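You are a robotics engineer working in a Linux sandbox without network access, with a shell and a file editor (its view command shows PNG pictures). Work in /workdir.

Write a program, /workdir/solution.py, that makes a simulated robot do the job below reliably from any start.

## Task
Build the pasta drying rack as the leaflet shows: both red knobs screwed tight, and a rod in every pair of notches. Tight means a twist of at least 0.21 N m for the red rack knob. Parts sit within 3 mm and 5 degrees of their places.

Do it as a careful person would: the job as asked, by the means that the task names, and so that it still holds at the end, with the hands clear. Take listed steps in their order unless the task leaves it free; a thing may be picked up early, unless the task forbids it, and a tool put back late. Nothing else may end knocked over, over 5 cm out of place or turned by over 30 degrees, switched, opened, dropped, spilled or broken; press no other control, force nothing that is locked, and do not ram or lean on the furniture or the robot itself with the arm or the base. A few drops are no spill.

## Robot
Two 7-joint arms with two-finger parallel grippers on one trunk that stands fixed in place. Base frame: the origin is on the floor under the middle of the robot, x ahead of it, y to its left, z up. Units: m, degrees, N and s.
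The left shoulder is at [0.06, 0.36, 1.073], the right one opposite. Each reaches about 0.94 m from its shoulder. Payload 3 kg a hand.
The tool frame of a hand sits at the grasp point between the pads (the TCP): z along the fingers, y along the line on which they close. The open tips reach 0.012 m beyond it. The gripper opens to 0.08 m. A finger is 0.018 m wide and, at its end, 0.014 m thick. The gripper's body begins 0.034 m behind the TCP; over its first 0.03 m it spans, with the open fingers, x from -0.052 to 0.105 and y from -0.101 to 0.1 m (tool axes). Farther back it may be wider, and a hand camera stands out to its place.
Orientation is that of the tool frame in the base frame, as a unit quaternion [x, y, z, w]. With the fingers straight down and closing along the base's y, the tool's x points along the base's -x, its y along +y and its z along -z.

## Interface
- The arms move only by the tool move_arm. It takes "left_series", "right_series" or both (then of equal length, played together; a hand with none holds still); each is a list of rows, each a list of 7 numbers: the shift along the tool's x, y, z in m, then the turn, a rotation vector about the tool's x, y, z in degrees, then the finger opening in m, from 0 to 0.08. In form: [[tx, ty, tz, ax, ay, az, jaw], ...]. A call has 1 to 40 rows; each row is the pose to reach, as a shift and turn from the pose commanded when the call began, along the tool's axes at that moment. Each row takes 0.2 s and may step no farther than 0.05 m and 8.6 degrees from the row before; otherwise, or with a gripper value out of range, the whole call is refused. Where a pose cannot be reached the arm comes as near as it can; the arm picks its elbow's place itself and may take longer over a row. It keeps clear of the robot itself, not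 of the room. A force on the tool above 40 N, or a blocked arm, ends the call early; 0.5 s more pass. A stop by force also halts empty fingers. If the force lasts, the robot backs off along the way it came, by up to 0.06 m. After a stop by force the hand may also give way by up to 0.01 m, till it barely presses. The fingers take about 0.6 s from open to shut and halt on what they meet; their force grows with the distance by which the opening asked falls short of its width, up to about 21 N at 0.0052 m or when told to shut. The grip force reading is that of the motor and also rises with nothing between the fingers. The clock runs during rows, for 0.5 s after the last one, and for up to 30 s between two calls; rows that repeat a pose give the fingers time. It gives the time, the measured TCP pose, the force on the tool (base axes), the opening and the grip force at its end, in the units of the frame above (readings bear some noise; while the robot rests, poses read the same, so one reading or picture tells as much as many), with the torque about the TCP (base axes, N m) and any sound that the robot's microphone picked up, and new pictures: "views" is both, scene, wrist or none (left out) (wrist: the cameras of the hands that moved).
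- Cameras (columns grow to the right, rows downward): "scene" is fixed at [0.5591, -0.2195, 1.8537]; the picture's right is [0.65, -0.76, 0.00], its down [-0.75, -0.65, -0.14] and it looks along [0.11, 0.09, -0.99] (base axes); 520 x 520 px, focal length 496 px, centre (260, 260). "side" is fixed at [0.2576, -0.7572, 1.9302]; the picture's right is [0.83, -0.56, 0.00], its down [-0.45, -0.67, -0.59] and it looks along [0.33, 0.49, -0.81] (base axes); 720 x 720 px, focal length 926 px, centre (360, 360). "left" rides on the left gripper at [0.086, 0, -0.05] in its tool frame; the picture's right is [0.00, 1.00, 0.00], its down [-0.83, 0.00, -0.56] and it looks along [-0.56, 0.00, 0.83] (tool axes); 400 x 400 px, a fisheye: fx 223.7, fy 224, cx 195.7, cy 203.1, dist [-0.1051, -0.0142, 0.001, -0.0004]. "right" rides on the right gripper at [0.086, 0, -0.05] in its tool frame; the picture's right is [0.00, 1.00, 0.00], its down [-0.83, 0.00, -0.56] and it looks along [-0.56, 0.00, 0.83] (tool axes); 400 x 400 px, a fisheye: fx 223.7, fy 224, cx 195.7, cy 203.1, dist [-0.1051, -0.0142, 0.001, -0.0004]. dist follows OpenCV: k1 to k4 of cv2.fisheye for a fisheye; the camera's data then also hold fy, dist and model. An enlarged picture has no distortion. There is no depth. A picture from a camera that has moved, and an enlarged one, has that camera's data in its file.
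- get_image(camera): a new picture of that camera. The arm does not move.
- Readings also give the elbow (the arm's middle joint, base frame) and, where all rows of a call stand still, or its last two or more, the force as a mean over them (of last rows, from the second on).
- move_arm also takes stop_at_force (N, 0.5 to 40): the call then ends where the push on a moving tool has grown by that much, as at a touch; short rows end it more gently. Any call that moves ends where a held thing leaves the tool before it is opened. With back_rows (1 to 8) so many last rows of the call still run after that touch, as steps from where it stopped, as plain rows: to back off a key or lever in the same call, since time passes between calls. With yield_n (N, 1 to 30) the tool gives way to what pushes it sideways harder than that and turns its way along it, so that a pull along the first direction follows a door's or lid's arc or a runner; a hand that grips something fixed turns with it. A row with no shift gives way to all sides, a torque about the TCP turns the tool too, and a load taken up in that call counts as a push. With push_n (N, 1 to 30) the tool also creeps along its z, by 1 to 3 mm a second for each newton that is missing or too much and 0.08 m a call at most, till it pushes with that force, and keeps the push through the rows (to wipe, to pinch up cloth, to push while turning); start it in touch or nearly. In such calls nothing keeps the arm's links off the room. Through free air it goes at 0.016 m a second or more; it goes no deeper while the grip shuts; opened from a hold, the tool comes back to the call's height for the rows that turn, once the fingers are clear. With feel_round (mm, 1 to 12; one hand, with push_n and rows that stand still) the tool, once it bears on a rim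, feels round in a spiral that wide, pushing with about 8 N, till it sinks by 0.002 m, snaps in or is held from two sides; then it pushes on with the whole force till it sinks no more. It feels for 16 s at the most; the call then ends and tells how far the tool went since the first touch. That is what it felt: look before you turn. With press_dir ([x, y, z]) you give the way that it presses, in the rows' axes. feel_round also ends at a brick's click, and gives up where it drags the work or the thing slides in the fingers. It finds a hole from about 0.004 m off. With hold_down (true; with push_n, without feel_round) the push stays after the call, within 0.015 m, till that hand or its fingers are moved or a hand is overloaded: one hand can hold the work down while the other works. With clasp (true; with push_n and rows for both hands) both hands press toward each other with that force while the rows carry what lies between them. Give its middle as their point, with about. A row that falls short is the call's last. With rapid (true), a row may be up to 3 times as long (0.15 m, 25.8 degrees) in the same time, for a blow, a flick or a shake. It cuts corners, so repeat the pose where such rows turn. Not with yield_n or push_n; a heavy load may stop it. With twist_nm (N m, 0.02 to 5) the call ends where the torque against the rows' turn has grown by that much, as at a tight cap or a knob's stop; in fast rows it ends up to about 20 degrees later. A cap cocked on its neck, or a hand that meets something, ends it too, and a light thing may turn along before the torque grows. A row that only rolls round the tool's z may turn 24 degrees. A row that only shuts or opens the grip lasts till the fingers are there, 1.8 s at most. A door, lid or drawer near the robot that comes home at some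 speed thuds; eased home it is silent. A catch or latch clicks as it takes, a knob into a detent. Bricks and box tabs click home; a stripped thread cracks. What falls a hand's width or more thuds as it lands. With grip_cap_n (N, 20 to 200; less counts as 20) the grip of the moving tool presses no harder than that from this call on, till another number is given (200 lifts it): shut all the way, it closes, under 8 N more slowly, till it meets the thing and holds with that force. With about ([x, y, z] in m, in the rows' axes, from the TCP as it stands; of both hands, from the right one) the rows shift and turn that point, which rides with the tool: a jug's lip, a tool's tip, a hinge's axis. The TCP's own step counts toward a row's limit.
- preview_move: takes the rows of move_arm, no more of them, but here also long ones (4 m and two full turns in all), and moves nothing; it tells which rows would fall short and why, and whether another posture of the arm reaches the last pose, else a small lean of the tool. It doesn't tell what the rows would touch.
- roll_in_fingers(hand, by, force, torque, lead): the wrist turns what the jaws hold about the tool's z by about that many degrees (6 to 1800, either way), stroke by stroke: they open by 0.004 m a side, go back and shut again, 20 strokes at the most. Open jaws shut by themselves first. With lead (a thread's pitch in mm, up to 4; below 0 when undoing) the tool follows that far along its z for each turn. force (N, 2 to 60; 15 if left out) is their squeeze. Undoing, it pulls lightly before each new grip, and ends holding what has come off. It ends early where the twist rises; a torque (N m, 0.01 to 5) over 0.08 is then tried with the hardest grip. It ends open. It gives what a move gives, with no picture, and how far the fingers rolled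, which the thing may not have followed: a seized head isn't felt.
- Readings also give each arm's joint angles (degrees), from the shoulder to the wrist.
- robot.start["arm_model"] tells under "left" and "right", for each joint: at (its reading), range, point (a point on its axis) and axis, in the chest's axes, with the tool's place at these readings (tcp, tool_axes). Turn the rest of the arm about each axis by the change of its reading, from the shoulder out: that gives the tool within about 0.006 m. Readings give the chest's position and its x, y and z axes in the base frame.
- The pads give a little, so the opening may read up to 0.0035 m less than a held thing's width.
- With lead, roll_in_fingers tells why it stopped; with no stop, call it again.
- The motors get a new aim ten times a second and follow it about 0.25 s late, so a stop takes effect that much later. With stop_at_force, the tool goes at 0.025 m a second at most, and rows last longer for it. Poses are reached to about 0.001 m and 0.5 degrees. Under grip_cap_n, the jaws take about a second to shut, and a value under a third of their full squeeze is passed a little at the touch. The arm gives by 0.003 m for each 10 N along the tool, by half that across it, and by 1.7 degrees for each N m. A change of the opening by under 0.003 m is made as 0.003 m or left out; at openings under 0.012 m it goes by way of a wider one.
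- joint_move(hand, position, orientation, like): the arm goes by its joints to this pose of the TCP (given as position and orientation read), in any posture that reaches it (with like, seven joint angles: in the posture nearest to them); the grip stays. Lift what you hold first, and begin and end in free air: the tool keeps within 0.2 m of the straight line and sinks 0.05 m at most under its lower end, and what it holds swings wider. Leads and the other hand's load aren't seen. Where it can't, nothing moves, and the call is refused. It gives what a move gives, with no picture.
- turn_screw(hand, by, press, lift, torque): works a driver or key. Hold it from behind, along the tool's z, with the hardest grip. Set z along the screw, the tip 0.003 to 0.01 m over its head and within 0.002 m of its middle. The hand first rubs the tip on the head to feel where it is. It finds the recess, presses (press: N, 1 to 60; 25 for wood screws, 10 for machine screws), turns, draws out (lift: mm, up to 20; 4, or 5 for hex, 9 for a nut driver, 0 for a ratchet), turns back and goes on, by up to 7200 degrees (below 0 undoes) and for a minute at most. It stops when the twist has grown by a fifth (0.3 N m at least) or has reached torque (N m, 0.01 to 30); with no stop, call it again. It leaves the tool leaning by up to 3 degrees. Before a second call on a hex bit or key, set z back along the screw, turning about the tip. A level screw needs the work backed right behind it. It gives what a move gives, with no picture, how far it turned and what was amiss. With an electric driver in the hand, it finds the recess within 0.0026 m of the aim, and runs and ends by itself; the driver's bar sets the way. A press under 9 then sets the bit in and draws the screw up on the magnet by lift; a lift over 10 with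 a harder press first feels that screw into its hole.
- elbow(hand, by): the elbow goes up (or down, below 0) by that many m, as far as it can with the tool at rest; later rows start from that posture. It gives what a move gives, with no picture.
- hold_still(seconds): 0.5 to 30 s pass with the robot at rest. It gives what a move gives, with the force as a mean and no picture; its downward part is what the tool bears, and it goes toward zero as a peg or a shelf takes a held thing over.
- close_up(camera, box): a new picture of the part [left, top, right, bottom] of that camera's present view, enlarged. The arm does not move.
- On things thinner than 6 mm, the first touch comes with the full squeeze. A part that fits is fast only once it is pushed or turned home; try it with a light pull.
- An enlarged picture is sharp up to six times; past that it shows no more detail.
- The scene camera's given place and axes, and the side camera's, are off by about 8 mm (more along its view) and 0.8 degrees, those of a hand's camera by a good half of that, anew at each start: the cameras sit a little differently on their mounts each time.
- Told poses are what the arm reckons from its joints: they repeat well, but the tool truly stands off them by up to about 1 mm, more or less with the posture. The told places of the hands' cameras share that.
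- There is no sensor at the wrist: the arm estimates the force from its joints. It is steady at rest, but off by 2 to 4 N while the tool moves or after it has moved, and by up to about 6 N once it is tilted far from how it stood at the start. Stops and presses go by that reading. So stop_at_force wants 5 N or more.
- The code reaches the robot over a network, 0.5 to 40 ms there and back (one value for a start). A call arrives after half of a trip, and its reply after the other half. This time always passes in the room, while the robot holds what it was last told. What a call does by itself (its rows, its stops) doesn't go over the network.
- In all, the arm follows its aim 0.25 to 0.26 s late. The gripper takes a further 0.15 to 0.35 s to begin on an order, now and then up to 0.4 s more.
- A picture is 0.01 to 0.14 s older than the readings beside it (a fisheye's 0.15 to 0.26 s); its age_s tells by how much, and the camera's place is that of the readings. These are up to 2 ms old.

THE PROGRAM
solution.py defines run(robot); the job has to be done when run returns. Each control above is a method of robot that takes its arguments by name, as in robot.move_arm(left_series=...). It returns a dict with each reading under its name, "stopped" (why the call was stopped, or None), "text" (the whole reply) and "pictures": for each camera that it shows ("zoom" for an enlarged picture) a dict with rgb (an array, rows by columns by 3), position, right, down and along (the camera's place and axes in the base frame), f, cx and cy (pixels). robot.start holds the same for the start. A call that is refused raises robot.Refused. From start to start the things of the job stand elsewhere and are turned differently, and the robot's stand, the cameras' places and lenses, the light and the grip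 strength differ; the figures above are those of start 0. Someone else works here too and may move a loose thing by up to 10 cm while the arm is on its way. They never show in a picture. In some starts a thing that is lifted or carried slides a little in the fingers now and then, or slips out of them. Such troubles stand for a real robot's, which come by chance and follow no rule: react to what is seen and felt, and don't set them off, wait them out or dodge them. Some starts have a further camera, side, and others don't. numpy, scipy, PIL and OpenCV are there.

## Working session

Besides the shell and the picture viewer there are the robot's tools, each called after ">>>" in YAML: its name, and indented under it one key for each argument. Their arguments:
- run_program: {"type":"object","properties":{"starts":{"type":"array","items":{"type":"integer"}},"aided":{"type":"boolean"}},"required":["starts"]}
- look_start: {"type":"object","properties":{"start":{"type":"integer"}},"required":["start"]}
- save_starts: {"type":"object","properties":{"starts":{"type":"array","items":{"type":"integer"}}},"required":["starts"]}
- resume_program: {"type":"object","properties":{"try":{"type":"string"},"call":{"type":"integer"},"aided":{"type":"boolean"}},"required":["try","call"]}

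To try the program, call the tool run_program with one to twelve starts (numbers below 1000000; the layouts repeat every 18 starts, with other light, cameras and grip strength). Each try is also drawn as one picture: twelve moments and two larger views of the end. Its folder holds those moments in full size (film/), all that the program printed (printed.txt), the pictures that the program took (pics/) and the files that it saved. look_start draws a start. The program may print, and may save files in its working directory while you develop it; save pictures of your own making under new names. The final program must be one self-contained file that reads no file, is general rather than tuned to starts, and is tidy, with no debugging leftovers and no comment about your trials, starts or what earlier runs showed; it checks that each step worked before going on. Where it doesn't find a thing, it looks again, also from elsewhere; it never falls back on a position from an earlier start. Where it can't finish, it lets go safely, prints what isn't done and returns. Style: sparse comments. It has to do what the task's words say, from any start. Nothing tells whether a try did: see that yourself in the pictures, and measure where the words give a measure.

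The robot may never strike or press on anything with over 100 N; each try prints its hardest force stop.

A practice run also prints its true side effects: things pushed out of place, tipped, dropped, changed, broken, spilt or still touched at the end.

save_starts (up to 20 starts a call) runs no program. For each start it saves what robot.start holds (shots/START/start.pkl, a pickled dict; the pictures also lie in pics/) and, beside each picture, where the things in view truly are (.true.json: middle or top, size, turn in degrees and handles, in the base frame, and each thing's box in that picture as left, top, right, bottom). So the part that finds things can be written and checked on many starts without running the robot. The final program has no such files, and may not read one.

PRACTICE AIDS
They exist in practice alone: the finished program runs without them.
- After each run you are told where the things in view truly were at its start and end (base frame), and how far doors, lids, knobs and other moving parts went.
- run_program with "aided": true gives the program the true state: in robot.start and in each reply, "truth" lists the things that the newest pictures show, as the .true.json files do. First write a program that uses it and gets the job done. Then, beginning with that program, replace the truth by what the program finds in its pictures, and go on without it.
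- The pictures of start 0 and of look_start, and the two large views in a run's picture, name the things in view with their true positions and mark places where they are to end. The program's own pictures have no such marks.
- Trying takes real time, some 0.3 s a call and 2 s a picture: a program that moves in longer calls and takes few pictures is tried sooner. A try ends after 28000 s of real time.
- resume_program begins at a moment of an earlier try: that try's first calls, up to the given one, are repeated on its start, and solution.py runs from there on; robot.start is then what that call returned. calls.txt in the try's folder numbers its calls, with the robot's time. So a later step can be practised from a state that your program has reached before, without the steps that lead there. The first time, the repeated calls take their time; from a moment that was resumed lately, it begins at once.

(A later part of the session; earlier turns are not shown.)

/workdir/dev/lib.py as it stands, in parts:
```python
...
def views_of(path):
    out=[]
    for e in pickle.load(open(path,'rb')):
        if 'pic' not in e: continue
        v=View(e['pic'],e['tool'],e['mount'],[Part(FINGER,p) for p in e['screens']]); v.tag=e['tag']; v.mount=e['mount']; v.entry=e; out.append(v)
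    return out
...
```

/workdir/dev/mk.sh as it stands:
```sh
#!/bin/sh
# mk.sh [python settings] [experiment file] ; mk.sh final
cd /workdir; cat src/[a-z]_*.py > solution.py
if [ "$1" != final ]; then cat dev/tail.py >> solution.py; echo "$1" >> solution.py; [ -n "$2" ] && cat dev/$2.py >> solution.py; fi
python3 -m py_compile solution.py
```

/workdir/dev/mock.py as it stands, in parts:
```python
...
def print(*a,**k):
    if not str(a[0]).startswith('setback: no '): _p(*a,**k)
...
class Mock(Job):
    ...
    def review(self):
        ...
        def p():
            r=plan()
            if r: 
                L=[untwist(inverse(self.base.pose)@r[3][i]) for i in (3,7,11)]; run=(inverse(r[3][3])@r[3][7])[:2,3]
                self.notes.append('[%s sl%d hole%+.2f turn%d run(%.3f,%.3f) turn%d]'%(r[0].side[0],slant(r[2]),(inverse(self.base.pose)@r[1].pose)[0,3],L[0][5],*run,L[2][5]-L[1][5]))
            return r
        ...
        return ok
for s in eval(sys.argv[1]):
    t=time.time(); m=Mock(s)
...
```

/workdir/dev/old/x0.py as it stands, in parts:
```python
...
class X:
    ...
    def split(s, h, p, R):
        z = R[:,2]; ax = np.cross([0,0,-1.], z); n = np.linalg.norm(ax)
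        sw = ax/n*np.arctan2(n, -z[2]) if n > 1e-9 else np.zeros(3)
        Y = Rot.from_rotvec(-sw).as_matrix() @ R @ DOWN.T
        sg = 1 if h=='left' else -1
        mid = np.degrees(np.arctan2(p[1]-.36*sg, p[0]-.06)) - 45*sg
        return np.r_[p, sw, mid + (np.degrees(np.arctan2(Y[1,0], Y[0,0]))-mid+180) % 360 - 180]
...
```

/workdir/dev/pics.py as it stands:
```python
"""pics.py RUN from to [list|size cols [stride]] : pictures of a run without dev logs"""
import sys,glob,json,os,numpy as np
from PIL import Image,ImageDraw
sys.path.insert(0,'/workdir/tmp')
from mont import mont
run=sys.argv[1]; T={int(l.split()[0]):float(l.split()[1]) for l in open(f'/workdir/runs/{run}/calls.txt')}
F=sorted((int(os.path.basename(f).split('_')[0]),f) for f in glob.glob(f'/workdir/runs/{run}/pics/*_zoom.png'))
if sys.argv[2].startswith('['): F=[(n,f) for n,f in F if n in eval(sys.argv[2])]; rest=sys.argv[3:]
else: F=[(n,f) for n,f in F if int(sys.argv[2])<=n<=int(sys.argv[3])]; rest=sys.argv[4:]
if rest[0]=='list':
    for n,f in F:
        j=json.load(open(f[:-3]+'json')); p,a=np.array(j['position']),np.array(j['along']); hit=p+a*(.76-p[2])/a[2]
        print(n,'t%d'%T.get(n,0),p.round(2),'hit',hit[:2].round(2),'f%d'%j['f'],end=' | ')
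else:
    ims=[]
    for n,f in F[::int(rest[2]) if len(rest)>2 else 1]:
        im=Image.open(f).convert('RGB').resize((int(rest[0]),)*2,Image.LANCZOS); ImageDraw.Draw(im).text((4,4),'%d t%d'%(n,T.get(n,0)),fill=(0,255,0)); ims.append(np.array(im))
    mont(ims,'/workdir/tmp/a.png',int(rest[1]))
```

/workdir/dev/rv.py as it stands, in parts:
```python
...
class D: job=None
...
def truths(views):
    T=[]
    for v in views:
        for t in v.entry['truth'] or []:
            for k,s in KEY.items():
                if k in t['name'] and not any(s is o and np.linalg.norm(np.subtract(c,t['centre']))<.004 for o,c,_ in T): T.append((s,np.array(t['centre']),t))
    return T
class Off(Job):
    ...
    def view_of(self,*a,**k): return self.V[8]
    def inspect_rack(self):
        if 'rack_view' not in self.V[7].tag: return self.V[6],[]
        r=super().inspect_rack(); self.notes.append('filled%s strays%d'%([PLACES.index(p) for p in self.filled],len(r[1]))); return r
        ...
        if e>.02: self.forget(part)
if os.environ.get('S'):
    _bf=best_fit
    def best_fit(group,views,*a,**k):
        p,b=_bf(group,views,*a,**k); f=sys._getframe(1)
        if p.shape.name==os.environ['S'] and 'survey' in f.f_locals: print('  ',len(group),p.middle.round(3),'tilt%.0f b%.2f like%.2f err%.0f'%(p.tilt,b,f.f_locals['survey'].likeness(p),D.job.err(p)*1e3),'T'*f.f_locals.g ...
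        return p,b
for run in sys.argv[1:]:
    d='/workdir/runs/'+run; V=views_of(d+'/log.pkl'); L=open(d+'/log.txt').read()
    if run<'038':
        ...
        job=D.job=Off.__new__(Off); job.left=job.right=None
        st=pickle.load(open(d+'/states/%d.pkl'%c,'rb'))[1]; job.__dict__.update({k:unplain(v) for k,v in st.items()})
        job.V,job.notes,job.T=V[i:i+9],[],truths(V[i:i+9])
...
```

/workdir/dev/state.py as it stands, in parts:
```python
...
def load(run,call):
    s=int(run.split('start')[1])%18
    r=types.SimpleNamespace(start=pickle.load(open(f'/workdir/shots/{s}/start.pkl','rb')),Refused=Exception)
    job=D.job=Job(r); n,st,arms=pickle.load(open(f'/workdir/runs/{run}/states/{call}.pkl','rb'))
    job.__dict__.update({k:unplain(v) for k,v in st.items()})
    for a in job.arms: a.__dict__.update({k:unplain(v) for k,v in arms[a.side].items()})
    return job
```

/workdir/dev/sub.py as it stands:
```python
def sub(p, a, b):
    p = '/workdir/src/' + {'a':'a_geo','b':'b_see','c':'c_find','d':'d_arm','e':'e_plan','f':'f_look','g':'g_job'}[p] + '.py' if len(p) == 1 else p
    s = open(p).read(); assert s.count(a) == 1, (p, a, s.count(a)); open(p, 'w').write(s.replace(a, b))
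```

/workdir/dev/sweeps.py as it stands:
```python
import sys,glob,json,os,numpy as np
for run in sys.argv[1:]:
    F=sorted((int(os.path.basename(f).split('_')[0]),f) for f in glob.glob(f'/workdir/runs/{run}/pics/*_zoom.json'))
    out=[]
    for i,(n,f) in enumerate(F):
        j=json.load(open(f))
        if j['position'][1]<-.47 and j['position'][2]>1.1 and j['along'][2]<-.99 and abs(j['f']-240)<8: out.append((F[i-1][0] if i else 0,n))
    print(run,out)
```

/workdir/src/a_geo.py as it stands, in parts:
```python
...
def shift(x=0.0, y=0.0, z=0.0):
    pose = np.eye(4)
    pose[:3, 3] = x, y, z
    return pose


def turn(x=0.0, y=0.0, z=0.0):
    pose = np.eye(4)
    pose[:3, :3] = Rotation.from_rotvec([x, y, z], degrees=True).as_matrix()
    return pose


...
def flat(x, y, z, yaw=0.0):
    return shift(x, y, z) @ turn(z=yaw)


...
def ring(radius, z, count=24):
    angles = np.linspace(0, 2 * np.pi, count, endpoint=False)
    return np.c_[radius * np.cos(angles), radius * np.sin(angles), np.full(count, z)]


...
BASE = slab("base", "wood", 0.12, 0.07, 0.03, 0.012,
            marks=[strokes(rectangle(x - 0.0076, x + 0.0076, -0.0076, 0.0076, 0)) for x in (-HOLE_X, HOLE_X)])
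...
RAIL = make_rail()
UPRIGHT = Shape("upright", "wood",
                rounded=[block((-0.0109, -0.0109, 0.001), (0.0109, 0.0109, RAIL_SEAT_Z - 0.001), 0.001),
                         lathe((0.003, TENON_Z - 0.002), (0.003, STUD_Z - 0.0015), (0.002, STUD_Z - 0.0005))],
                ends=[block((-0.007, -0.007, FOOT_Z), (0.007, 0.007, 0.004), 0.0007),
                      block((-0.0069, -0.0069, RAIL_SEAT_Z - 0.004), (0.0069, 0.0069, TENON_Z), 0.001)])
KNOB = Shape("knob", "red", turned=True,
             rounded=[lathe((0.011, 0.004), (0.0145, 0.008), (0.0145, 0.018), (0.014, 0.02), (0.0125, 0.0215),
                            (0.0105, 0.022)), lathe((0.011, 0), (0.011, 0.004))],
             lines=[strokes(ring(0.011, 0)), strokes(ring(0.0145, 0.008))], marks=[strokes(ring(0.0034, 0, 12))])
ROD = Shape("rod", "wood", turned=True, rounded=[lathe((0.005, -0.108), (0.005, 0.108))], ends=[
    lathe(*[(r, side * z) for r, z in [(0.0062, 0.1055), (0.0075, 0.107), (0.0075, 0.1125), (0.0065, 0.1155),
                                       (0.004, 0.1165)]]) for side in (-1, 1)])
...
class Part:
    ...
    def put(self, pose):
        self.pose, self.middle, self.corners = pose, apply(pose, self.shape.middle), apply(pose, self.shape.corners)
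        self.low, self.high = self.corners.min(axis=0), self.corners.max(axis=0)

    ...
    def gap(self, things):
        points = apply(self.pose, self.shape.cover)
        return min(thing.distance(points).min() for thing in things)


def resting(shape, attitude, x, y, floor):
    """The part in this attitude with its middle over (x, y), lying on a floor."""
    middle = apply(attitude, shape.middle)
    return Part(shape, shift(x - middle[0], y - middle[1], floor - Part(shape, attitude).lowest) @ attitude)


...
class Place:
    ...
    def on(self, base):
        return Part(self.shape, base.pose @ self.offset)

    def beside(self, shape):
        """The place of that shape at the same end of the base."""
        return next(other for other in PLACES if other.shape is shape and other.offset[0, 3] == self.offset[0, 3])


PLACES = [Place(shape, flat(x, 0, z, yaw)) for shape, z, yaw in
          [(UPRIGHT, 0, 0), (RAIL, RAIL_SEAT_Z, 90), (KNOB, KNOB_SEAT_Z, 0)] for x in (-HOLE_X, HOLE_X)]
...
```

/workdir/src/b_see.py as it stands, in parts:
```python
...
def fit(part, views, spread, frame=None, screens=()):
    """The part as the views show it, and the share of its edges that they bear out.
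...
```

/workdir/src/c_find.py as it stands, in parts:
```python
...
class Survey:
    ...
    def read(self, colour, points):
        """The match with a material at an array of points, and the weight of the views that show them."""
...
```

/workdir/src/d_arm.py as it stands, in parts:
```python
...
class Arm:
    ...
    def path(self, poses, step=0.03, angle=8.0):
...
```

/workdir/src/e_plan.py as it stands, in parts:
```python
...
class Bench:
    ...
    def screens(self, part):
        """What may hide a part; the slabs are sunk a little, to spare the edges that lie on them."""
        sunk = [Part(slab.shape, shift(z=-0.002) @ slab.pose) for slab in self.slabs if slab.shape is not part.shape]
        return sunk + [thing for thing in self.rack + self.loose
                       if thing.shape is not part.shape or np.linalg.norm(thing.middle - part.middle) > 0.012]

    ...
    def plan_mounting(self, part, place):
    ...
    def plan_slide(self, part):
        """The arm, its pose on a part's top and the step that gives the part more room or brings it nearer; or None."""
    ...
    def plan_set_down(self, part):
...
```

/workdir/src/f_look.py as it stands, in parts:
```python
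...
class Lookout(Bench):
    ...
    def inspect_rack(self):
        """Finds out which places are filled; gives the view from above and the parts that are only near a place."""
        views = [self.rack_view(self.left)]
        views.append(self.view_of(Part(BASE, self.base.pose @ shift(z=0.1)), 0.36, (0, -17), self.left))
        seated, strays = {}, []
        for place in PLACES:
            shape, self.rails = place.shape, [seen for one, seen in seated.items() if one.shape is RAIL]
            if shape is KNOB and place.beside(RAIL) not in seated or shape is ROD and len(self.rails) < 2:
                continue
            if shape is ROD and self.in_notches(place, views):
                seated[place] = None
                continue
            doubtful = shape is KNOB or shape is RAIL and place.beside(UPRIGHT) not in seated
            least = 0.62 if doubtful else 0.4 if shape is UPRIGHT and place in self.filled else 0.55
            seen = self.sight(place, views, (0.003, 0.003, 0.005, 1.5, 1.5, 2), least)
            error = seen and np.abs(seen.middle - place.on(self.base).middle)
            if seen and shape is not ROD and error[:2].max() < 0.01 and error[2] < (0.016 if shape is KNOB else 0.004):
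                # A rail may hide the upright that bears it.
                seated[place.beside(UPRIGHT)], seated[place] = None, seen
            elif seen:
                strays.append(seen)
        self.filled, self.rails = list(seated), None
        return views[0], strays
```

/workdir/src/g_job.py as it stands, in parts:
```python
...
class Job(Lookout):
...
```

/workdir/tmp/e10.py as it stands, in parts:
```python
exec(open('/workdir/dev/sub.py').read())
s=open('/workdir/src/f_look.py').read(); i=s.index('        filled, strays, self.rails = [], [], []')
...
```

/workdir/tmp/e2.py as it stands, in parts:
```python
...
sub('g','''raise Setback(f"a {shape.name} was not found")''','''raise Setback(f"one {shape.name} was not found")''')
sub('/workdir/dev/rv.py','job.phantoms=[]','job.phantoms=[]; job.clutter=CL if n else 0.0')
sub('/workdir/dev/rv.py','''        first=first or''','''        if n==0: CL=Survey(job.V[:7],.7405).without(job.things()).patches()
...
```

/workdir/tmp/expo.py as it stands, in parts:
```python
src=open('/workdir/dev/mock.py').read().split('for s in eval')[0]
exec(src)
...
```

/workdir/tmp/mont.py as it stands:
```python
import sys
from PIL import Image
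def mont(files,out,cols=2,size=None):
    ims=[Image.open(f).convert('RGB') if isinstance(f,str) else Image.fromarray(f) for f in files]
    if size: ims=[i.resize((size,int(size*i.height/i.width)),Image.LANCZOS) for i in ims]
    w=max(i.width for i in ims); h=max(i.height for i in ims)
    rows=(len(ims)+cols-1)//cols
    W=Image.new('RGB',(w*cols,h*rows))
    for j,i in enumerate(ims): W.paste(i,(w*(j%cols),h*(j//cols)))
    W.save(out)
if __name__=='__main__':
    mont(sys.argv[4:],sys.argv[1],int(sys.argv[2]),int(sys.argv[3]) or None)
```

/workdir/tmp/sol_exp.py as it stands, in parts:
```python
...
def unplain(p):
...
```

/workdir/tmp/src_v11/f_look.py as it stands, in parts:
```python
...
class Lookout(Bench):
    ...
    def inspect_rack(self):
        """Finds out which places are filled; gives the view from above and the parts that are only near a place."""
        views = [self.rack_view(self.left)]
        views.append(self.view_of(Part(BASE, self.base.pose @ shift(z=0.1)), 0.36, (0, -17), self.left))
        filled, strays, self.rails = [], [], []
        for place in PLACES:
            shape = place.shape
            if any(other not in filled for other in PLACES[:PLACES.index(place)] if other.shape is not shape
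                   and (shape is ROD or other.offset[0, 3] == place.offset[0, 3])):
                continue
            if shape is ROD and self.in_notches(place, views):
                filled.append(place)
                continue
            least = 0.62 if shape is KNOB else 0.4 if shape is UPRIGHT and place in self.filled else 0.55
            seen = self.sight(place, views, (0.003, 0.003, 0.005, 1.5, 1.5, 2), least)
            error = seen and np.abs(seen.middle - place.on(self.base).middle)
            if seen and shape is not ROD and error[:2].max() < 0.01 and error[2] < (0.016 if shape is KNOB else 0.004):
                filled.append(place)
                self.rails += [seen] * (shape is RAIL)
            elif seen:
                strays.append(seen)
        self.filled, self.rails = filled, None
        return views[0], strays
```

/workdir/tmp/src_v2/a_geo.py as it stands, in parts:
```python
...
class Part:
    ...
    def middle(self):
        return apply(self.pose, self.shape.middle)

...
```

```bash
cd /workdir; cat > tmp/insp.py <<'EOF'
exec(open('/workdir/dev/rv.py').read().split("if os.environ.get('S')")[0])
class I(Job):
    def rack_view(self,arm):
        v=self.V[0]; self.base,b=fit(self.base,[v],(0.003,0.003,0,0,0,1.5),screens=self.rack); return v
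    def view_of(self,*a,**k): return self.V[1]
    def sight(self,place,views,spread,least):
        part=place.on(self.base); seen,b=best_fit([part],views,spread,screens=self.screens(part))
        if place.shape is not ROD:
            there=any(s is place.shape and np.linalg.norm(c-part.middle)<.012 for s,c,_ in truths(views))
            R.setdefault((place.shape.name,there),[]).append(round(float(b),2))
        return seen if b>least else None
R={}
for d in sorted(glob.glob('/workdir/runs/04[1-8]*'))[int(sys.argv[1])::2]:
    if not os.path.exists(d+'/log.pkl'): continue
    V=views_of(d+'/log.pkl'); S=sorted(int(os.path.basename(f)[:-4]) for f in glob.glob(d+'/states/*.pkl')); k=0
    for i,v in enumerate(V[:-1]):
        if 'rack_view<inspect_rack' in v.tag and 'inspect_rack' in V[i+1].tag and v.entry['truth'] and k<5:
            c=int(v.tag.split()[0].split('/')[1]); prev=[s for s in S if s<c]
            if not prev: continue
            job=D.job=I.__new__(I); job.left=job.right=None; k+=1
            st=pickle.load(open(d+'/states/%d.pkl'%prev[-1],'rb'))[1]; job.__dict__.update({k:unplain(v) for k,v in st.items()})
            job.V=V[i:i+2]; before=sorted(PLACES.index(p) for p in job.filled); job.inspect_rack(); after=sorted(PLACES.index(p) for p in job.filled)
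            if before!=after: print(d[-11:],c,before,after)
for k,v in R.items(): print(k,len(v),sorted(v)[:6] if k[1] else sorted(v)[-6:])
EOF
(timeout 550 python tmp/insp.py 0 > tmp/o1.txt 2>&1 & timeout 550 python tmp/insp.py 1 > tmp/o2.txt 2>&1; wait); cut -c1-200 tmp/o1.txt tmp/o2.txt
```

```text
('upright', True) 26 [0.46, 0.47, 0.66, 0.69, 0.71, 0.71]
('rail', True) 20 [0.83, 0.83, 0.85, 0.86, 0.87, 0.88]
('knob', True) 16 [0.83, 0.85, 0.85, 0.85, 0.88, 0.89]
('upright', False) 20 [0.31, 0.32, 0.32, 0.32, 0.39, 0.49]
('rail', False) 26 [0.28, 0.28, 0.28, 0.29, 0.29, 0.31]
('knob', False) 4 [0.26, 0.31, 0.35, 0.51]
('upright', True) 22 [0.46, 0.58, 0.61, 0.69, 0.69, 0.72]
('rail', True) 18 [0.78, 0.8, 0.82, 0.84, 0.84, 0.85]
('knob', True) 17 [0.72, 0.78, 0.79, 0.83, 0.84, 0.84]
('upright', False) 20 [0.36, 0.37, 0.37, 0.4, 0.44, 0.45]
('rail', False) 24 [0.27, 0.28, 0.28, 0.28, 0.28, 0.28]
('knob', False) 1 [0.33]
```

```bash
cd /workdir; cat > tmp/e11.py <<'EOF'
exec(open('/workdir/dev/sub.py').read())
sub('f','''            doubtful = shape is KNOB or shape is RAIL and place.beside(UPRIGHT) not in seated
            least = 0.62 if doubtful else 0.4 if shape is UPRIGHT and place in self.filled else 0.55
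''','''            least = 0.62 if shape is KNOB else 0.4 if shape is UPRIGHT and place in self.filled else 0.55
''')
EOF
python tmp/e11.py; cat > dev/gap.py <<'EOF'

_order = Job.order
def dev_order(self, shape):
    o = _order(self, shape)
    return sorted(o, key=lambda p: {11: 5, 7: 6, 8: 0}.get(PLACES.index(p), 1)) if shape is ROD else o
Job.order = dev_order
EOF
sh dev/mk.sh "MAX_SETBACKS=3; RESUME='/workdir/runs/048_start51/states/546.pkl'" gap; tail -c 300 src/f_look.py; head -3 src/g_job.py
```

```text
 KNOB else 0.004):
                # A rail may hide the upright that bears it.
                seated[place.beside(UPRIGHT)], seated[place] = None, seen
            elif seen:
                strays.append(seen)
        self.filled, self.rails = list(seated), None
        return views[0], strays


# ---------------------------------------------------------------- the job

TAPS = sorted(itertools.product(range(-3, 4), range(-2, 3)), key=lambda tap: tap[0] ** 2 + 1.8 * tap[1] ** 2)
```

>>> resume_program:
  try: "048_start51"
  call: 546
  aided: true

```text
start 51: the program ran to its end; ended at 1167 s after 154 calls; force stops 1, the hardest at 40 N; side effects: none; picture: runs/050_start51/film.png
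truly, at the start (base frame, m): pasta rack base middle [0.806, 0.081, 0.755], turned 140.0 degrees; pasta rack upright middle [0.854, 0.318, 0.843], turned -95.0 degrees; notched rail middle [0.78, 0.455, 0.765], turned -95.0 degrees; pasta rack upright middle [0.784, 0.324, 0.843], turned -95.0 degrees; notched rail middle [0.775, 0.397, 0.765], turned -95.0 degrees; drying rod middle [0.664, -0.289, 0.76], turned 174.0 degrees; drying rod middle [0.692, -0.292, 0.76], turned -6.0 degrees; drying rod middle [0.723, -0.296, 0.76], turned 174.0 degrees; drying rod middle [0.753, -0.299, 0.76], turned 174.0 degrees; drying rod middle [0.783, -0.302, 0.76], turned 174.0 degrees; drying rod middle [0.813, -0.306, 0.76], turned 174.0 degrees; drying rod middle [0.841, -0.309, 0.76], turned -6.0 degrees; drying rod middle [0.872, -0.312, 0.76], turned 174.0 degrees; red rack knob middle [0.658, 0.363, 0.767], turned 74.0 degrees; red rack knob middle [0.781, 0.266, 0.753], turned -138.0 degrees; rod board middle [0.767, -0.301, 0.752], turned -96.0 degrees
truly, at the end (base frame, m): pasta rack base middle [0.71, 0.058, 0.755], turned -141.0 degrees; pasta rack upright middle [0.779, 0.115, 0.85], turned -142.0 degrees; notched rail middle [0.64, 0.001, 0.929], turned -141.0 degrees; pasta rack upright middle [0.64, 0.001, 0.85], turned -49.0 degrees; notched rail middle [0.779, 0.115, 0.929], turned -140.0 degrees; drying rod middle [0.778, -0.025, 0.934], turned 129.0 degrees; drying rod middle [0.762, -0.005, 0.934], turned -51.0 degrees; drying rod middle [0.674, 0.101, 0.934], turned 129.0 degrees; drying rod middle [0.728, 0.035, 0.934], turned -51.0 degrees; drying rod middle [0.691, 0.081, 0.934], turned 129.0 degrees; drying rod middle [0.641, 0.141, 0.934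], turned 129.0 degrees; drying rod middle [0.746, 0.015, 0.934], turned -51.0 degrees; drying rod middle [0.658, 0.121, 0.934], turned 129.0 degrees; red rack knob middle [0.779, 0.115, 0.949], turned 27.0 degrees; red rack knob middle [0.64, 0.001, 0.949], turned -180.0 degrees; orange tea towel middle [0.718, -0.577, 0.761], its own corners [[0.66, -0.475, 0.741], [0.747, -0.506, 0.741], [0.809, -0.523, 0.741], [0.709, -0.687, 0.741]], 25% lying open
[700] the rack is built
calls 700 views 27 real 1363
```

```bash
cd /workdir; grep "^== mount\|SETBACK\|PRINT" runs/050_start51/log.txt | cut -c1-80; cp -r src tmp/src_v12; sh dev/mk.sh final; wc -l solution.py; tail -3 solution.py
```

```text
== mount call 549 real 1137 ['place8']
== mount call 570 real 1172 ['place10']
== mount call 594 real 1213 ['place9']
== mount call 618 real 1248 ['place6']
== mount call 644 real 1285 ['place11']
== mount call 667 real 1316 ['place7']
PRINT the rack is built
2191 solution.py
        except Setback as setback:
            print(f"setback: {setback}")
    print("not done: " + "; ".join(job.undone()) if job.undone() else "the rack is built")
```

>>> run_program:
  starts: [106,107,108,109,121,123]
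  aided: false

```text
start 106: the program ran to its end; ended at 2624 s after 1669 calls; force stops 0; side effects: none; picture: runs/051_start106/film.png
truly, at the start (base frame, m): pasta rack base middle [0.705, 0.031, 0.755], turned -35.0 degrees; pasta rack upright middle [0.849, 0.314, 0.843], turned -88.0 degrees; notched rail middle [0.76, 0.442, 0.765], turned -88.0 degrees; pasta rack upright middle [0.779, 0.312, 0.843], turned -88.0 degrees; notched rail middle [0.761, 0.384, 0.765], turned -88.0 degrees; drying rod middle [0.662, -0.281, 0.76], turned -180.0 degrees; drying rod middle [0.691, -0.28, 0.76], turned 0.0 degrees; drying rod middle [0.722, -0.28, 0.76], turned -180.0 degrees; drying rod middle [0.752, -0.28, 0.76], turned -180.0 degrees; drying rod middle [0.782, -0.28, 0.76], turned -180.0 degrees; drying rod middle [0.812, -0.28, 0.76], turned -180.0 degrees; drying rod middle [0.841, -0.279, 0.76], turned 0.0 degrees; drying rod middle [0.872, -0.279, 0.76], turned -180.0 degrees; red rack knob middle [0.829, 0.235, 0.751], turned -156.0 degrees; red rack knob middle [0.675, 0.212, 0.753], turned 50.0 degrees; rod board middle [0.767, -0.28, 0.752], turned -90.0 degrees
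truly, at the end (base frame, m): pasta rack base middle [0.683, 0.055, 0.755], turned -67.0 degrees; pasta rack upright middle [0.719, -0.028, 0.85], turned -157.0 degrees; notched rail middle [0.781, 0.42, 0.765], turned -88.0 degrees; pasta rack upright middle [0.648, 0.138, 0.85], turned -159.0 degrees; notched rail middle [0.761, 0.384, 0.765], turned -88.0 degrees; drying rod middle [0.662, -0.281, 0.76], turned -180.0 degrees; drying rod middle [0.691, -0.28, 0.76], turned 0.0 degrees; drying rod middle [0.722, -0.28, 0.76], turned -180.0 degrees; drying rod middle [0.752, -0.28, 0.76], turned -180.0 degrees; drying rod middle [0.782, -0.28, 0.76], turned -180.0 degrees; drying rod middle [0.812, -0.28, 0.76], turned -180.0 degrees; drying rod middle [0.841, -0.279, 0.76], turned 0.0 degrees; drying rod middle [0.872, -0.279, 0.76], turned -180.0 degrees; red rack knob middle [0.648, 0.717, 0.751], turned 134.0 degrees; red rack knob middle [0.678, 0.628, 0.751], turned 146.0 degrees; orange tea towel middle [0.718, -0.577, 0.761], its own corners [[0.66, -0.475, 0.741], [0.747, -0.506, 0.741], [0.809, -0.523, 0.741], [0.709, -0.687, 0.741]], 25% lying open
setback: the rail is not where it was
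setback: no rail can be taken
setback: no rail can be taken
setback: no rail can be taken
setback: no rail can be taken
setback: no rail can be taken
setback: no rail can be taken
setback: no rail can be taken
setback: no rail can be taken
setback: no rail can be taken
setback: no rail can be taken
setback: no rail can be taken
setback: no rail can be taken
setback: no rail can be taken
setback: no rail can be taken
setback: no rail can be taken
setback: no rail can be taken
setback: no rail can be taken
setback: no rail can be taken
setback: no rail can be taken
not done: 2 x rail not in place; 2 x knob not in place; 8 x rod not in place

start 107: the program ran to its end; ended at 1100 s after 652 calls; force stops 0; side effects: none; picture: runs/051_start107/film.png
truly, at the start (base frame, m): pasta rack base middle [0.734, 0.119, 0.755], turned -8.0 degrees; pasta rack upright middle [0.82, 0.314, 0.843], turned -93.0 degrees; notched rail middle [0.811, 0.436, 0.765], turned 87.0 degrees; pasta rack upright middle [0.75, 0.317, 0.843], turned -93.0 degrees; notched rail middle [0.664, 0.375, 0.765], turned 90.0 degrees; drying rod middle [0.664, -0.279, 0.76], turned -179.0 degrees; drying rod middle [0.693, -0.279, 0.76], turned 1.0 degrees; drying rod middle [0.724, -0.278, 0.76], turned -179.0 degrees; drying rod middle [0.754, -0.277, 0.76], turned -179.0 degrees; drying rod middle [0.784, -0.277, 0.76], turned -179.0 degrees; drying rod middle [0.814, -0.276, 0.76], turned -179.0 degrees; drying rod middle [0.843, -0.275, 0.76], turned 1.0 degrees; drying rod middle [0.874, -0.275, 0.76], turned -179.0 degrees; red rack knob middle [0.697, 0.297, 0.767], turned -26.0 degrees; red rack knob middle [0.633, 0.298, 0.767], turned 62.0 degrees; rod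 board middle [0.768, -0.277, 0.752], turned -89.0 degrees
truly, at the end (base frame, m): pasta rack base middle [0.697, 0.078, 0.755], turned 52.0 degrees; pasta rack upright middle [0.752, 0.149, 0.85], turned -36.0 degrees; notched rail middle [0.642, 0.007, 0.929], turned 52.0 degrees; pasta rack upright middle [0.642, 0.007, 0.85], turned -127.0 degrees; notched rail middle [0.752, 0.149, 0.929], turned 52.0 degrees; drying rod middle [0.613, 0.145, 0.934], turned -38.0 degrees; drying rod middle [0.633, 0.129, 0.934], turned -38.0 degrees; drying rod middle [0.783, 0.012, 0.934], turned 142.0 degrees; drying rod middle [0.762, 0.027, 0.934], turned -38.0 degrees; drying rod middle [0.741, 0.044, 0.934], turned -38.0 degrees; drying rod middle [0.721, 0.061, 0.934], turned -38.0 degrees; drying rod middle [0.674, 0.097, 0.934], turned -38.0 degrees; drying rod middle [0.654, 0.113, 0.934], turned -38.0 degrees; red rack knob middle [0.642, 0.007, 0.949], turned -62.0 degrees; red rack knob middle [0.752, 0.149, 0.949], turned 39.0 degrees; orange tea towel middle [0.718, -0.577, 0.761], its own corners [[0.66, -0.475, 0.741], [0.747, -0.506, 0.741], [0.809, -0.523, 0.741], [0.709, -0.687, 0.741]], 25% lying open
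setback: one rod was not found
setback: one rod was not found
the rack is built

start 108: the program ran to its end; ended at 1206 s after 803 calls; force stops 0; side effects: none; picture: runs/051_start108/film.png
truly, at the start (base frame, m): pasta rack base middle [0.736, -0.028, 0.755], turned 82.0 degrees; pasta rack upright middle [0.837, 0.214, 0.843], turned -94.0 degrees; notched rail middle [0.732, 0.366, 0.765], turned 94.0 degrees; pasta rack upright middle [0.768, 0.219, 0.843], turned -94.0 degrees; notched rail middle [0.757, 0.292, 0.765], turned -94.0 degrees; drying rod middle [0.669, -0.424, 0.76], turned -165.0 degrees; drying rod middle [0.697, -0.416, 0.76], turned 15.0 degrees; drying rod middle [0.727, -0.409, 0.76], turned -165.0 degrees; drying rod middle [0.756, -0.401, 0.76], turned -165.0 degrees; drying rod middle [0.785, -0.393, 0.76], turned -165.0 degrees; drying rod middle [0.814, -0.386, 0.76], turned -165.0 degrees; drying rod middle [0.842, -0.378, 0.76], turned 15.0 degrees; drying rod middle [0.872, -0.37, 0.76], turned -165.0 degrees; red rack knob middle [0.683, 0.143, 0.751], turned 153.0 degrees; red rack knob middle [0.752, 0.152, 0.753], turned -162.0 degrees; rod board middle [0.77, -0.397, 0.752], turned -75.0 degrees
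truly, at the end (base frame, m): pasta rack base middle [0.71, -0.017, 0.755], turned 66.0 degrees; pasta rack upright middle [0.673, -0.099, 0.85], turned 157.0 degrees; notched rail middle [0.673, -0.098, 0.929], turned 65.0 degrees; pasta rack upright middle [0.747, 0.065, 0.85], turned 154.0 degrees; notched rail middle [0.747, 0.065, 0.929], turned -113.0 degrees; drying rod middle [0.809, -0.06, 0.934], turned 156.0 degrees; drying rod middle [0.785, -0.05, 0.934], turned -24.0 degrees; drying rod middle [0.762, -0.039, 0.934], turned -24.0 degrees; drying rod middle [0.738, -0.028, 0.934], turned -24.0 degrees; drying rod middle [0.682, -0.005, 0.934], turned 156.0 degrees; drying rod middle [0.659, 0.007, 0.934], turned -24.0 degrees; drying rod middle [0.635, 0.018, 0.934], turned -25.0 degrees; drying rod middle [0.612, 0.028, 0.934], turned -24.0 degrees; red rack knob middle [0.747, 0.065, 0.949], turned -156.0 degrees; red rack knob middle [0.673, -0.099, 0.949], turned 81.0 degrees; orange tea towel middle [0.718, -0.677, 0.761], its own corners [[0.66, -0.575, 0.741], [0.747, -0.606, 0.741], [0.809, -0.623, 0.741], [0.709, -0.787, 0.741]], 25% lying open
the rack is built

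start 109: the program ran to its end; ended at 1044 s after 626 calls; force stops 0; side effects: none; picture: runs/051_start109/film.png
truly, at the start (base frame, m): pasta rack base middle [0.749, 0.098, 0.755], turned 105.0 degrees; pasta rack upright middle [0.845, 0.344, 0.843], turned -110.0 degrees; notched rail middle [0.809, 0.495, 0.765], turned -110.0 degrees; pasta rack upright middle [0.779, 0.368, 0.843], turned -110.0 degrees; notched rail middle [0.789, 0.441, 0.765], turned -110.0 degrees; drying rod middle [0.667, -0.202, 0.76], turned 170.0 degrees; drying rod middle [0.695, -0.207, 0.76], turned -10.0 degrees; drying rod middle [0.726, -0.212, 0.76], turned 170.0 degrees; drying rod middle [0.755, -0.217, 0.76], turned 170.0 degrees; drying rod middle [0.785, -0.222, 0.76], turned 170.0 degrees; drying rod middle [0.814, -0.227, 0.76], turned 170.0 degrees; drying rod middle [0.843, -0.232, 0.76], turned -10.0 degrees; drying rod middle [0.874, -0.237, 0.76], turned 170.0 degrees; red rack knob middle [0.671, 0.324, 0.751], turned 94.0 degrees; red rack knob middle [0.744, 0.314, 0.753], turned -23.0 degrees; pasta rack parts board middle [0.785, 0.43, 0.752], turned -110.0 degrees
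truly, at the end (base frame, m): pasta rack base middle [0.687, 0.098, 0.755], turned 94.0 degrees; pasta rack upright middle [0.693, 0.008, 0.85], turned -174.0 degrees; notched rail middle [0.682, 0.187, 0.929], turned -87.0 degrees; pasta rack upright middle [0.682, 0.187, 0.85], turned -177.0 degrees; notched rail middle [0.693, 0.008, 0.929], turned -87.0 degrees; drying rod middle [0.795, 0.104, 0.934], turned 3.0 degrees; drying rod middle [0.769, 0.103, 0.934], turned 3.0 degrees; drying rod middle [0.743, 0.101, 0.934], turned 4.0 degrees; drying rod middle [0.718, 0.1, 0.934], turned 3.0 degrees; drying rod middle [0.658, 0.096, 0.934], turned -177.0 degrees; drying rod middle [0.631, 0.095, 0.934], turned 3.0 degrees; drying rod middle [0.605, 0.094, 0.934], turned 4.0 degrees; drying rod middle [0.58, 0.092, 0.934], turned 3.0 degrees; red rack knob middle [0.693, 0.008, 0.949], turned -50.0 degrees; red rack knob middle [0.682, 0.187, 0.949], turned 7.0 degrees; orange tea towel middle [0.718, -0.527, 0.761], its own corners [[0.66, -0.425, 0.741], [0.747, -0.456, 0.741], [0.809, -0.473, 0.741], [0.709, -0.637, 0.741]], 25% lying open
the rack is built

start 121: the program ran to its end; ended at 1711 s after 951 calls; force stops 0; side effects: none; picture: runs/051_start121/film.png
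truly, at the start (base frame, m): pasta rack base middle [0.785, 0.088, 0.755], turned -30.0 degrees; pasta rack upright middle [0.855, 0.37, 0.843], turned -90.0 degrees; notched rail middle [0.797, 0.514, 0.765], turned 76.0 degrees; pasta rack upright middle [0.785, 0.37, 0.843], turned -90.0 degrees; notched rail middle [0.77, 0.442, 0.765], turned -90.0 degrees; drying rod middle [0.662, -0.248, 0.76], turned -179.0 degrees; drying rod middle [0.691, -0.247, 0.76], turned 1.0 degrees; drying rod middle [0.722, -0.246, 0.76], turned -179.0 degrees; drying rod middle [0.752, -0.246, 0.76], turned -179.0 degrees; drying rod middle [0.782, -0.245, 0.76], turned -179.0 degrees; drying rod middle [0.812, -0.244, 0.76], turned -179.0 degrees; drying rod middle [0.841, -0.244, 0.76], turned 1.0 degrees; drying rod middle [0.872, -0.243, 0.76], turned -179.0 degrees; red rack knob middle [0.821, 0.288, 0.751], turned 164.0 degrees; red rack knob middle [0.622, 0.323, 0.751], turned -113.0 degrees; rod board middle [0.767, -0.245, 0.752], turned -89.0 degrees
truly, at the end (base frame, m): pasta rack base middle [0.703, 0.059, 0.755], turned 32.0 degrees; pasta rack upright middle [0.779, 0.108, 0.85], turned -146.0 degrees; notched rail middle [0.627, 0.011, 0.929], turned 32.0 degrees; pasta rack upright middle [0.627, 0.011, 0.85], turned -58.0 degrees; notched rail middle [0.779, 0.108, 0.929], turned -147.0 degrees; drying rod middle [0.662, -0.248, 0.76], turned -179.0 degrees; drying rod middle [0.691, -0.247, 0.76], turned 1.0 degrees; drying rod middle [0.722, -0.246, 0.76], turned -179.0 degrees; drying rod middle [0.752, -0.246, 0.76], turned -179.0 degrees; drying rod middle [0.782, -0.245, 0.76], turned -179.0 degrees; drying rod middle [0.812, -0.244, 0.76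], turned -179.0 degrees; drying rod middle [0.841, -0.244, 0.76], turned 1.0 degrees; drying rod middle [0.872, -0.243, 0.76], turned -179.0 degrees; red rack knob middle [0.656, 0.639, 0.754], turned 133.0 degrees; red rack knob middle [0.779, 0.108, 0.949], turned -26.0 degrees; orange tea towel middle [0.718, -0.527, 0.761], its own corners [[0.66, -0.425, 0.741], [0.747, -0.456, 0.741], [0.809, -0.473, 0.741], [0.709, -0.637, 0.741]], 25% lying open
setback: the knob is not where it was expected
setback: one knob was not found
setback: one knob was not found
setback: one knob was not found
setback: one knob was not found
setback: one knob was not found
setback: one knob was not found
setback: one knob was not found
setback: one knob was not found
setback: one knob was not found
setback: one knob was not found
setback: one knob was not found
setback: one knob was not found
setback: one knob was not found
setback: one knob was not found
setback: one knob was not found
setback: one knob was not found
setback: one knob was not found
setback: one knob was not found
setback: one knob was not found
not done: 1 x knob not in place; 8 x rod not in place

start 123: the program ran to its end; ended at 1050 s after 617 calls; force stops 0; side effects: none; picture: runs/051_start123/film.png
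truly, at the start (base frame, m): pasta rack base middle [0.806, 0.081, 0.755], turned 140.0 degrees; pasta rack upright middle [0.854, 0.318, 0.843], turned -95.0 degrees; notched rail middle [0.78, 0.455, 0.765], turned -95.0 degrees; pasta rack upright middle [0.784, 0.324, 0.843], turned -95.0 degrees; notched rail middle [0.775, 0.397, 0.765], turned -95.0 degrees; drying rod middle [0.664, -0.289, 0.76], turned 174.0 degrees; drying rod middle [0.692, -0.292, 0.76], turned -6.0 degrees; drying rod middle [0.723, -0.296, 0.76], turned 174.0 degrees; drying rod middle [0.753, -0.299, 0.76], turned 174.0 degrees; drying rod middle [0.783, -0.302, 0.76], turned 174.0 degrees; drying rod middle [0.813, -0.306, 0.76], turned 174.0 degrees; drying rod middle [0.841, -0.309, 0.76], turned -6.0 degrees; drying rod middle [0.872, -0.312, 0.76], turned 174.0 degrees; red rack knob middle [0.658, 0.363, 0.767], turned 74.0 degrees; red rack knob middle [0.781, 0.266, 0.753], turned -138.0 degrees; rod board middle [0.767, -0.301, 0.752], turned -96.0 degrees
truly, at the end (base frame, m): pasta rack base middle [0.709, 0.057, 0.755], turned -141.0 degrees; pasta rack upright middle [0.779, 0.113, 0.85], turned -140.0 degrees; notched rail middle [0.639, 0.0, 0.929], turned -141.0 degrees; pasta rack upright middle [0.639, 0.0, 0.85], turned -49.0 degrees; notched rail middle [0.779, 0.113, 0.929], turned -142.0 degrees; drying rod middle [0.777, -0.027, 0.934], turned 129.0 degrees; drying rod middle [0.76, -0.007, 0.934], turned -51.0 degrees; drying rod middle [0.744, 0.013, 0.934], turned -51.0 degrees; drying rod middle [0.728, 0.034, 0.934], turned -51.0 degrees; drying rod middle [0.691, 0.081, 0.934], turned 129.0 degrees; drying rod middle [0.674, 0.101, 0.934],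 turned -51.0 degrees; drying rod middle [0.658, 0.121, 0.934], turned -51.0 degrees; drying rod middle [0.643, 0.142, 0.934], turned -51.0 degrees; red rack knob middle [0.779, 0.113, 0.949], turned 30.0 degrees; red rack knob middle [0.639, 0.0, 0.949], turned -154.0 degrees; orange tea towel middle [0.718, -0.577, 0.761], its own corners [[0.66, -0.475, 0.741], [0.747, -0.506, 0.741], [0.809, -0.523, 0.741], [0.709, -0.687, 0.741]], 25% lying open
the rack is built
```

```bash
cd /workdir; python dev/sweeps.py 051_start121 051_start107 051_start106 | cut -c1-200; python dev/pics.py 051_start121 60 200 list | tr '|' '\n' | awk 'NF{printf "%s(%s %s %s) ", $1,$(NF-2),$(NF-1),$NF}'; echo; python dev/pics.py 051_start121 "[n for n in range(85,200)]" 250 6
```

```text
051_start121 [(0, 8), (151, 158), (460, 466), (492, 496), (522, 527), (552, 557), (585, 589), (615, 619), (645, 649), (675, 679), (705, 709), (735, 739), (766, 771), (802, 809), (834, 838), (864, 868)
051_start107 [(0, 8), (557, 560), (642, 645)]
051_start106 [(0, 8), (235, 242), (319, 325), (397, 404), (517, 523), (598, 604), (678, 684), (755, 761), (831, 837), (909, 915), (986, 992), (1062, 1068), (1133, 1140), (1206, 1212), (1279, 1285), (1
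66([0.77 0.43] f325) 70([0.77 0.45] f286) 73([0.8 0.52] f292) 77([0.79 0.51] f292) 81([0.82 0.29] f938) 84([0.62 0.32] f939) 88([0.62 0.32] f1049) 93(-0.6 ] f323) 96(0.74 -0.62] f312) 100(0.76 -0.58] f313) 103(0.75 -0.57] f305) 107(0.77 -0.61] f320) 110(0.77 -0.58] f319) 114(0.76 -0.58] f360) 117(0.76 -0.57] f357) 121(0.77 -0.61] f320) 124(0.74 -0.62] f319) 129([0.82 0.29] f963) 140([0.68 0.65] f457) 148([0.65 0.63] f1056) 151([0.65 0.64] f1067) 158(0.72 -0.53] f240) 161(0.73 -0.36] f240) 165(0.72 -0.15] f240) 169([0.72 0.02] f240) 173([0.73 0.21] f240) 176([0.73 0.42] f240) 179([0.73 0.63] f240) 182([0.78 0.09] f240) 186([0.78 0.02] f342) 189([0.77 0.43] f286) 193([0.77 0.45] f286) 196([0.8 0.52] f292) 199([0.8 0.51] f292) 
```

```bash
cd /workdir; python dev/pics.py 051_start121 "[140,148,151,179,202,205,206,207,208,209,210,211,212,485,486,487,488,489,490,491,492]" 330 4; python dev/pics.py 051_start121 199 260 list | tr '|' '\n' | awk 'NF{printf "%s(%s %s %s) ", $1,$(NF-2),$(NF-1),$NF}'; echo;  python dev/pics.py 051_start121 460 560 list | tr '|' '\n' | awk 'NF{printf "%s(%s %s %s) ", $1,$(NF-2),$(NF-1),$NF}'
```

```text
199([0.8 0.51] f292) 203([0.62 0.32] f1034) 206([0.65 0.64] f925) 209([0.66 0.64] f922) 213([0.66 0.64] f1073) 216([0.65 0.64] f932) 219([0.66 0.63] f934) 223([0.65 0.64] f1065) 226([0.99 0.37] f361) 237([0.88 0.03] f183) 243([0.86 0.04] f184) 244([0.86 0.04] f1127) 254(0.6 -0.05] f380) 
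460([0.88 0.17] f593) 466(0.72 -0.57] f240) 469(0.74 -0.36] f240) 472(0.73 -0.13] f240) 477([0.73 0.01] f240) 480([0.72 0.22] f240) 483(0.4 ] f240) 486([0.73 0.62] f240) 489([0.7 0.06] f240) 492(0. ] f389) 496(0.71 -0.55] f240) 499(0.75 -0.37] f240) 503(0.75 -0.16] f240) 507([0.73 0.03] f240) 510([0.72 0.21] f240) 513([0.75 0.45] f240) 516([0.73 0.64] f240) 519([0.7 0.06] f240) 522(0. ] f390) 527(0.73 -0.55] f240) 530(0.75 -0.35] f240) 533(0.73 -0.13] f240) 537(0.71 -0.01] f240) 540([0.71 0.23] f240) 543([0.7 0.45] f240) 546([0.74 0.59] f240) 549([0.7 0.06] f240) 552([0.78 0.06] f386) 557(0.75 -0.57] f240) 560(0.75 -0.34] f240) 
```

View /workdir/tmp/a.png

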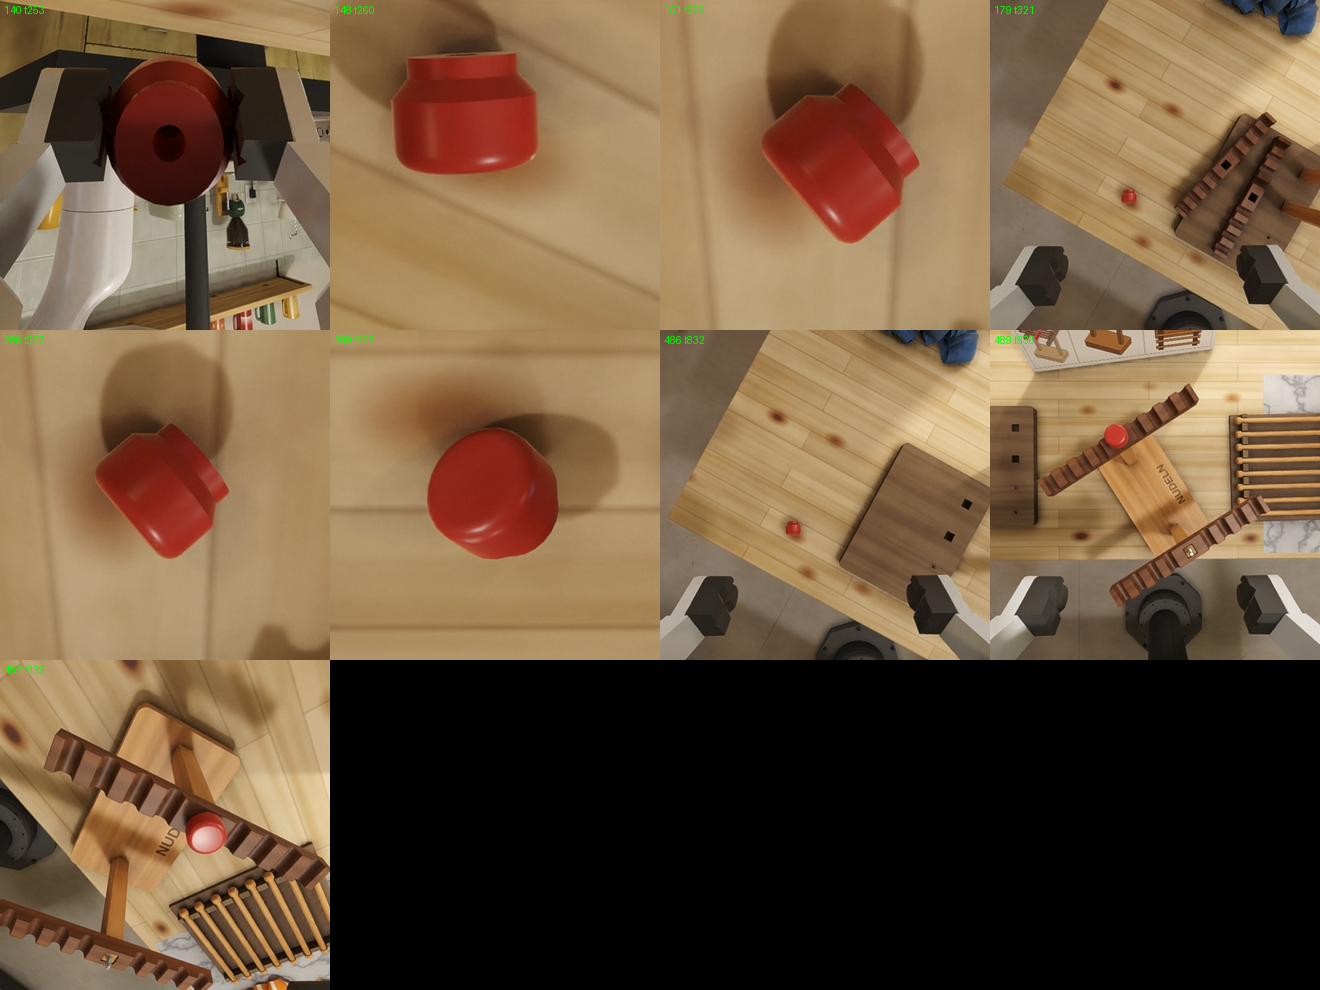

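```bash
cd /workdir; python dev/pics.py 051_start106 225 420 list | tr '|' '\n' | awk 'NF{printf "%s(%s %s %s) ", $1,$(NF-2),$(NF-1),$NF}'; echo; python dev/pics.py 051_start106 "[235,262,263,264,265,272,273,274,275,276,277,278,279,280,281,282,283]" 330 4; cat > tmp/r106.py <<'EOF'
src=open('/workdir/dev/mock.py').read().split('for s in eval')[0]
exec(src)
m=Mock(16); m.review()
rails=[p for p in m.loose if p.shape is RAIL]; rails[0].put(shift(.021,-.022,0)@rails[0].pose)
print([r.middle for r in rails], m.board.middle)
m.base=Part(BASE,flat(.683,.055,.77,-67)); m.filled=PLACES[:2]; m.loose=rails+[resting(KNOB,turn(),.648,.717,.74),resting(KNOB,turn(),.678,.628,.74)]+[p for p in m.loose if p.shape is ROD]
for r in rails: print(bool(m.plan_mounting(r,PLACES[2])),bool(m.plan_set_down(r)),(m.plan_slide(r) or [0,0,0])[2])
EOF
timeout 300 python tmp/r106.py
```

```text
235([0.77 0.44] f164) 242(0.73 -0.55] f240) 245(0.74 -0.36] f240) 248(0.73 -0.14] f240) 253([0.72 0.02] f240) 256([0.73 0.22] f240) 259([0.74 0.41] f240) 262([0.72 0.61] f240) 265([0.68 0.05] f240) 268(0.68 -0.01] f392) 272([0.76 0.38] f286) 275([0.76 0.38] f287) 278([0.78 0.42] f286) 281([0.78 0.42] f288) 285([0.72 0.61] f1065) 288([0.71 0.61] f941) 291([0.64 0.72] f1067) 294([0.65 0.71] f1073) 298([0.64 0.71] f903) 308(0.7 ] f530) 319([0.67 0.71] f973) 325(0.72 -0.56] f240) 328(0.73 -0.34] f240) 331(0.72 -0.15] f240) 336(-0. ] f240) 339([0.72 0.22] f240) 342(0.4 ] f240) 345([0.72 0.63] f240) 348([0.68 0.05] f240) 351(-0. ] f342) 354([0.76 0.38] f330) 358([0.76 0.38] f325) 361([0.78 0.42] f332) 364([0.78 0.42] f286) 367([0.67 0.71] f924) 370([0.72 0.61] f938) 373([0.71 0.61] f1069) 377([0.71 0.61] f968) 387([0.69 0.56] f584) 397([0.72 0.56] f938) 404(0.73 -0.56] f240) 407(0.75 -0.35] f240) 410(0.75 -0.17] f240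) 414([0.74 0.02] f240) 417([0.73 0.21] f240) 420([0.75 0.39] f240) 
[array([0.781, 0.42 , 0.765]), array([0.761, 0.384, 0.765])] [0.7623 0.3715 0.752 ]
False False 0
False False 0
```

```bash
cd /workdir; cat >> tmp/r106.py <<'EOF'
part=rails[0]; self=m
things, floor = self.things(part), self.floor(*part.middle[:2])
beside = [thing for thing in things if thing.high[2] > part.lowest + 0.003]
print([t.shape.name for t in beside], part.lowest)
for step in [np.zeros(3),*ring(.03,0,8)]:
    way = [Part(part.shape, shift(*share * step) @ part.pose) for share in (0, 0.33, 0.67, 1)]
    print(step.round(3),np.round([one.gap(beside) for one in way],4),self.floor(*(part.middle + 1.3 * step)[:2])==floor)
EOF
timeout 300 python tmp/r106.py
```

```text
[array([0.781, 0.42 , 0.765]), array([0.761, 0.384, 0.765])] [0.7623 0.3715 0.752 ]
False False 0
False False 0
['base', 'parts board', 'rod board', 'upright', 'upright', 'rail', 'knob', 'knob', 'rod', 'rod', 'rod', 'rod', 'rod', 'rod', 'rod', 'rod'] 0.756
[0. 0. 0.] [0. 0. 0. 0.] True
[0.03 0.   0.  ] [0. 0. 0. 0.] True
[0.021 0.021 0.   ] [0. 0. 0. 0.] True
[0.   0.03 0.  ] [0. 0. 0. 0.] True
[-0.021  0.021  0.   ] [0. 0. 0. 0.] True
[-0.03  0.    0.  ] [0. 0. 0. 0.] True
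[-0.021 -0.021  0.   ] [ 0.     0.    -0.004 -0.009] True
[-0.   -0.03  0.  ] [ 0.     -0.0002 -0.009  -0.009 ] True
[ 0.021 -0.021  0.   ] [ 0.     0.    -0.005 -0.009] True
```

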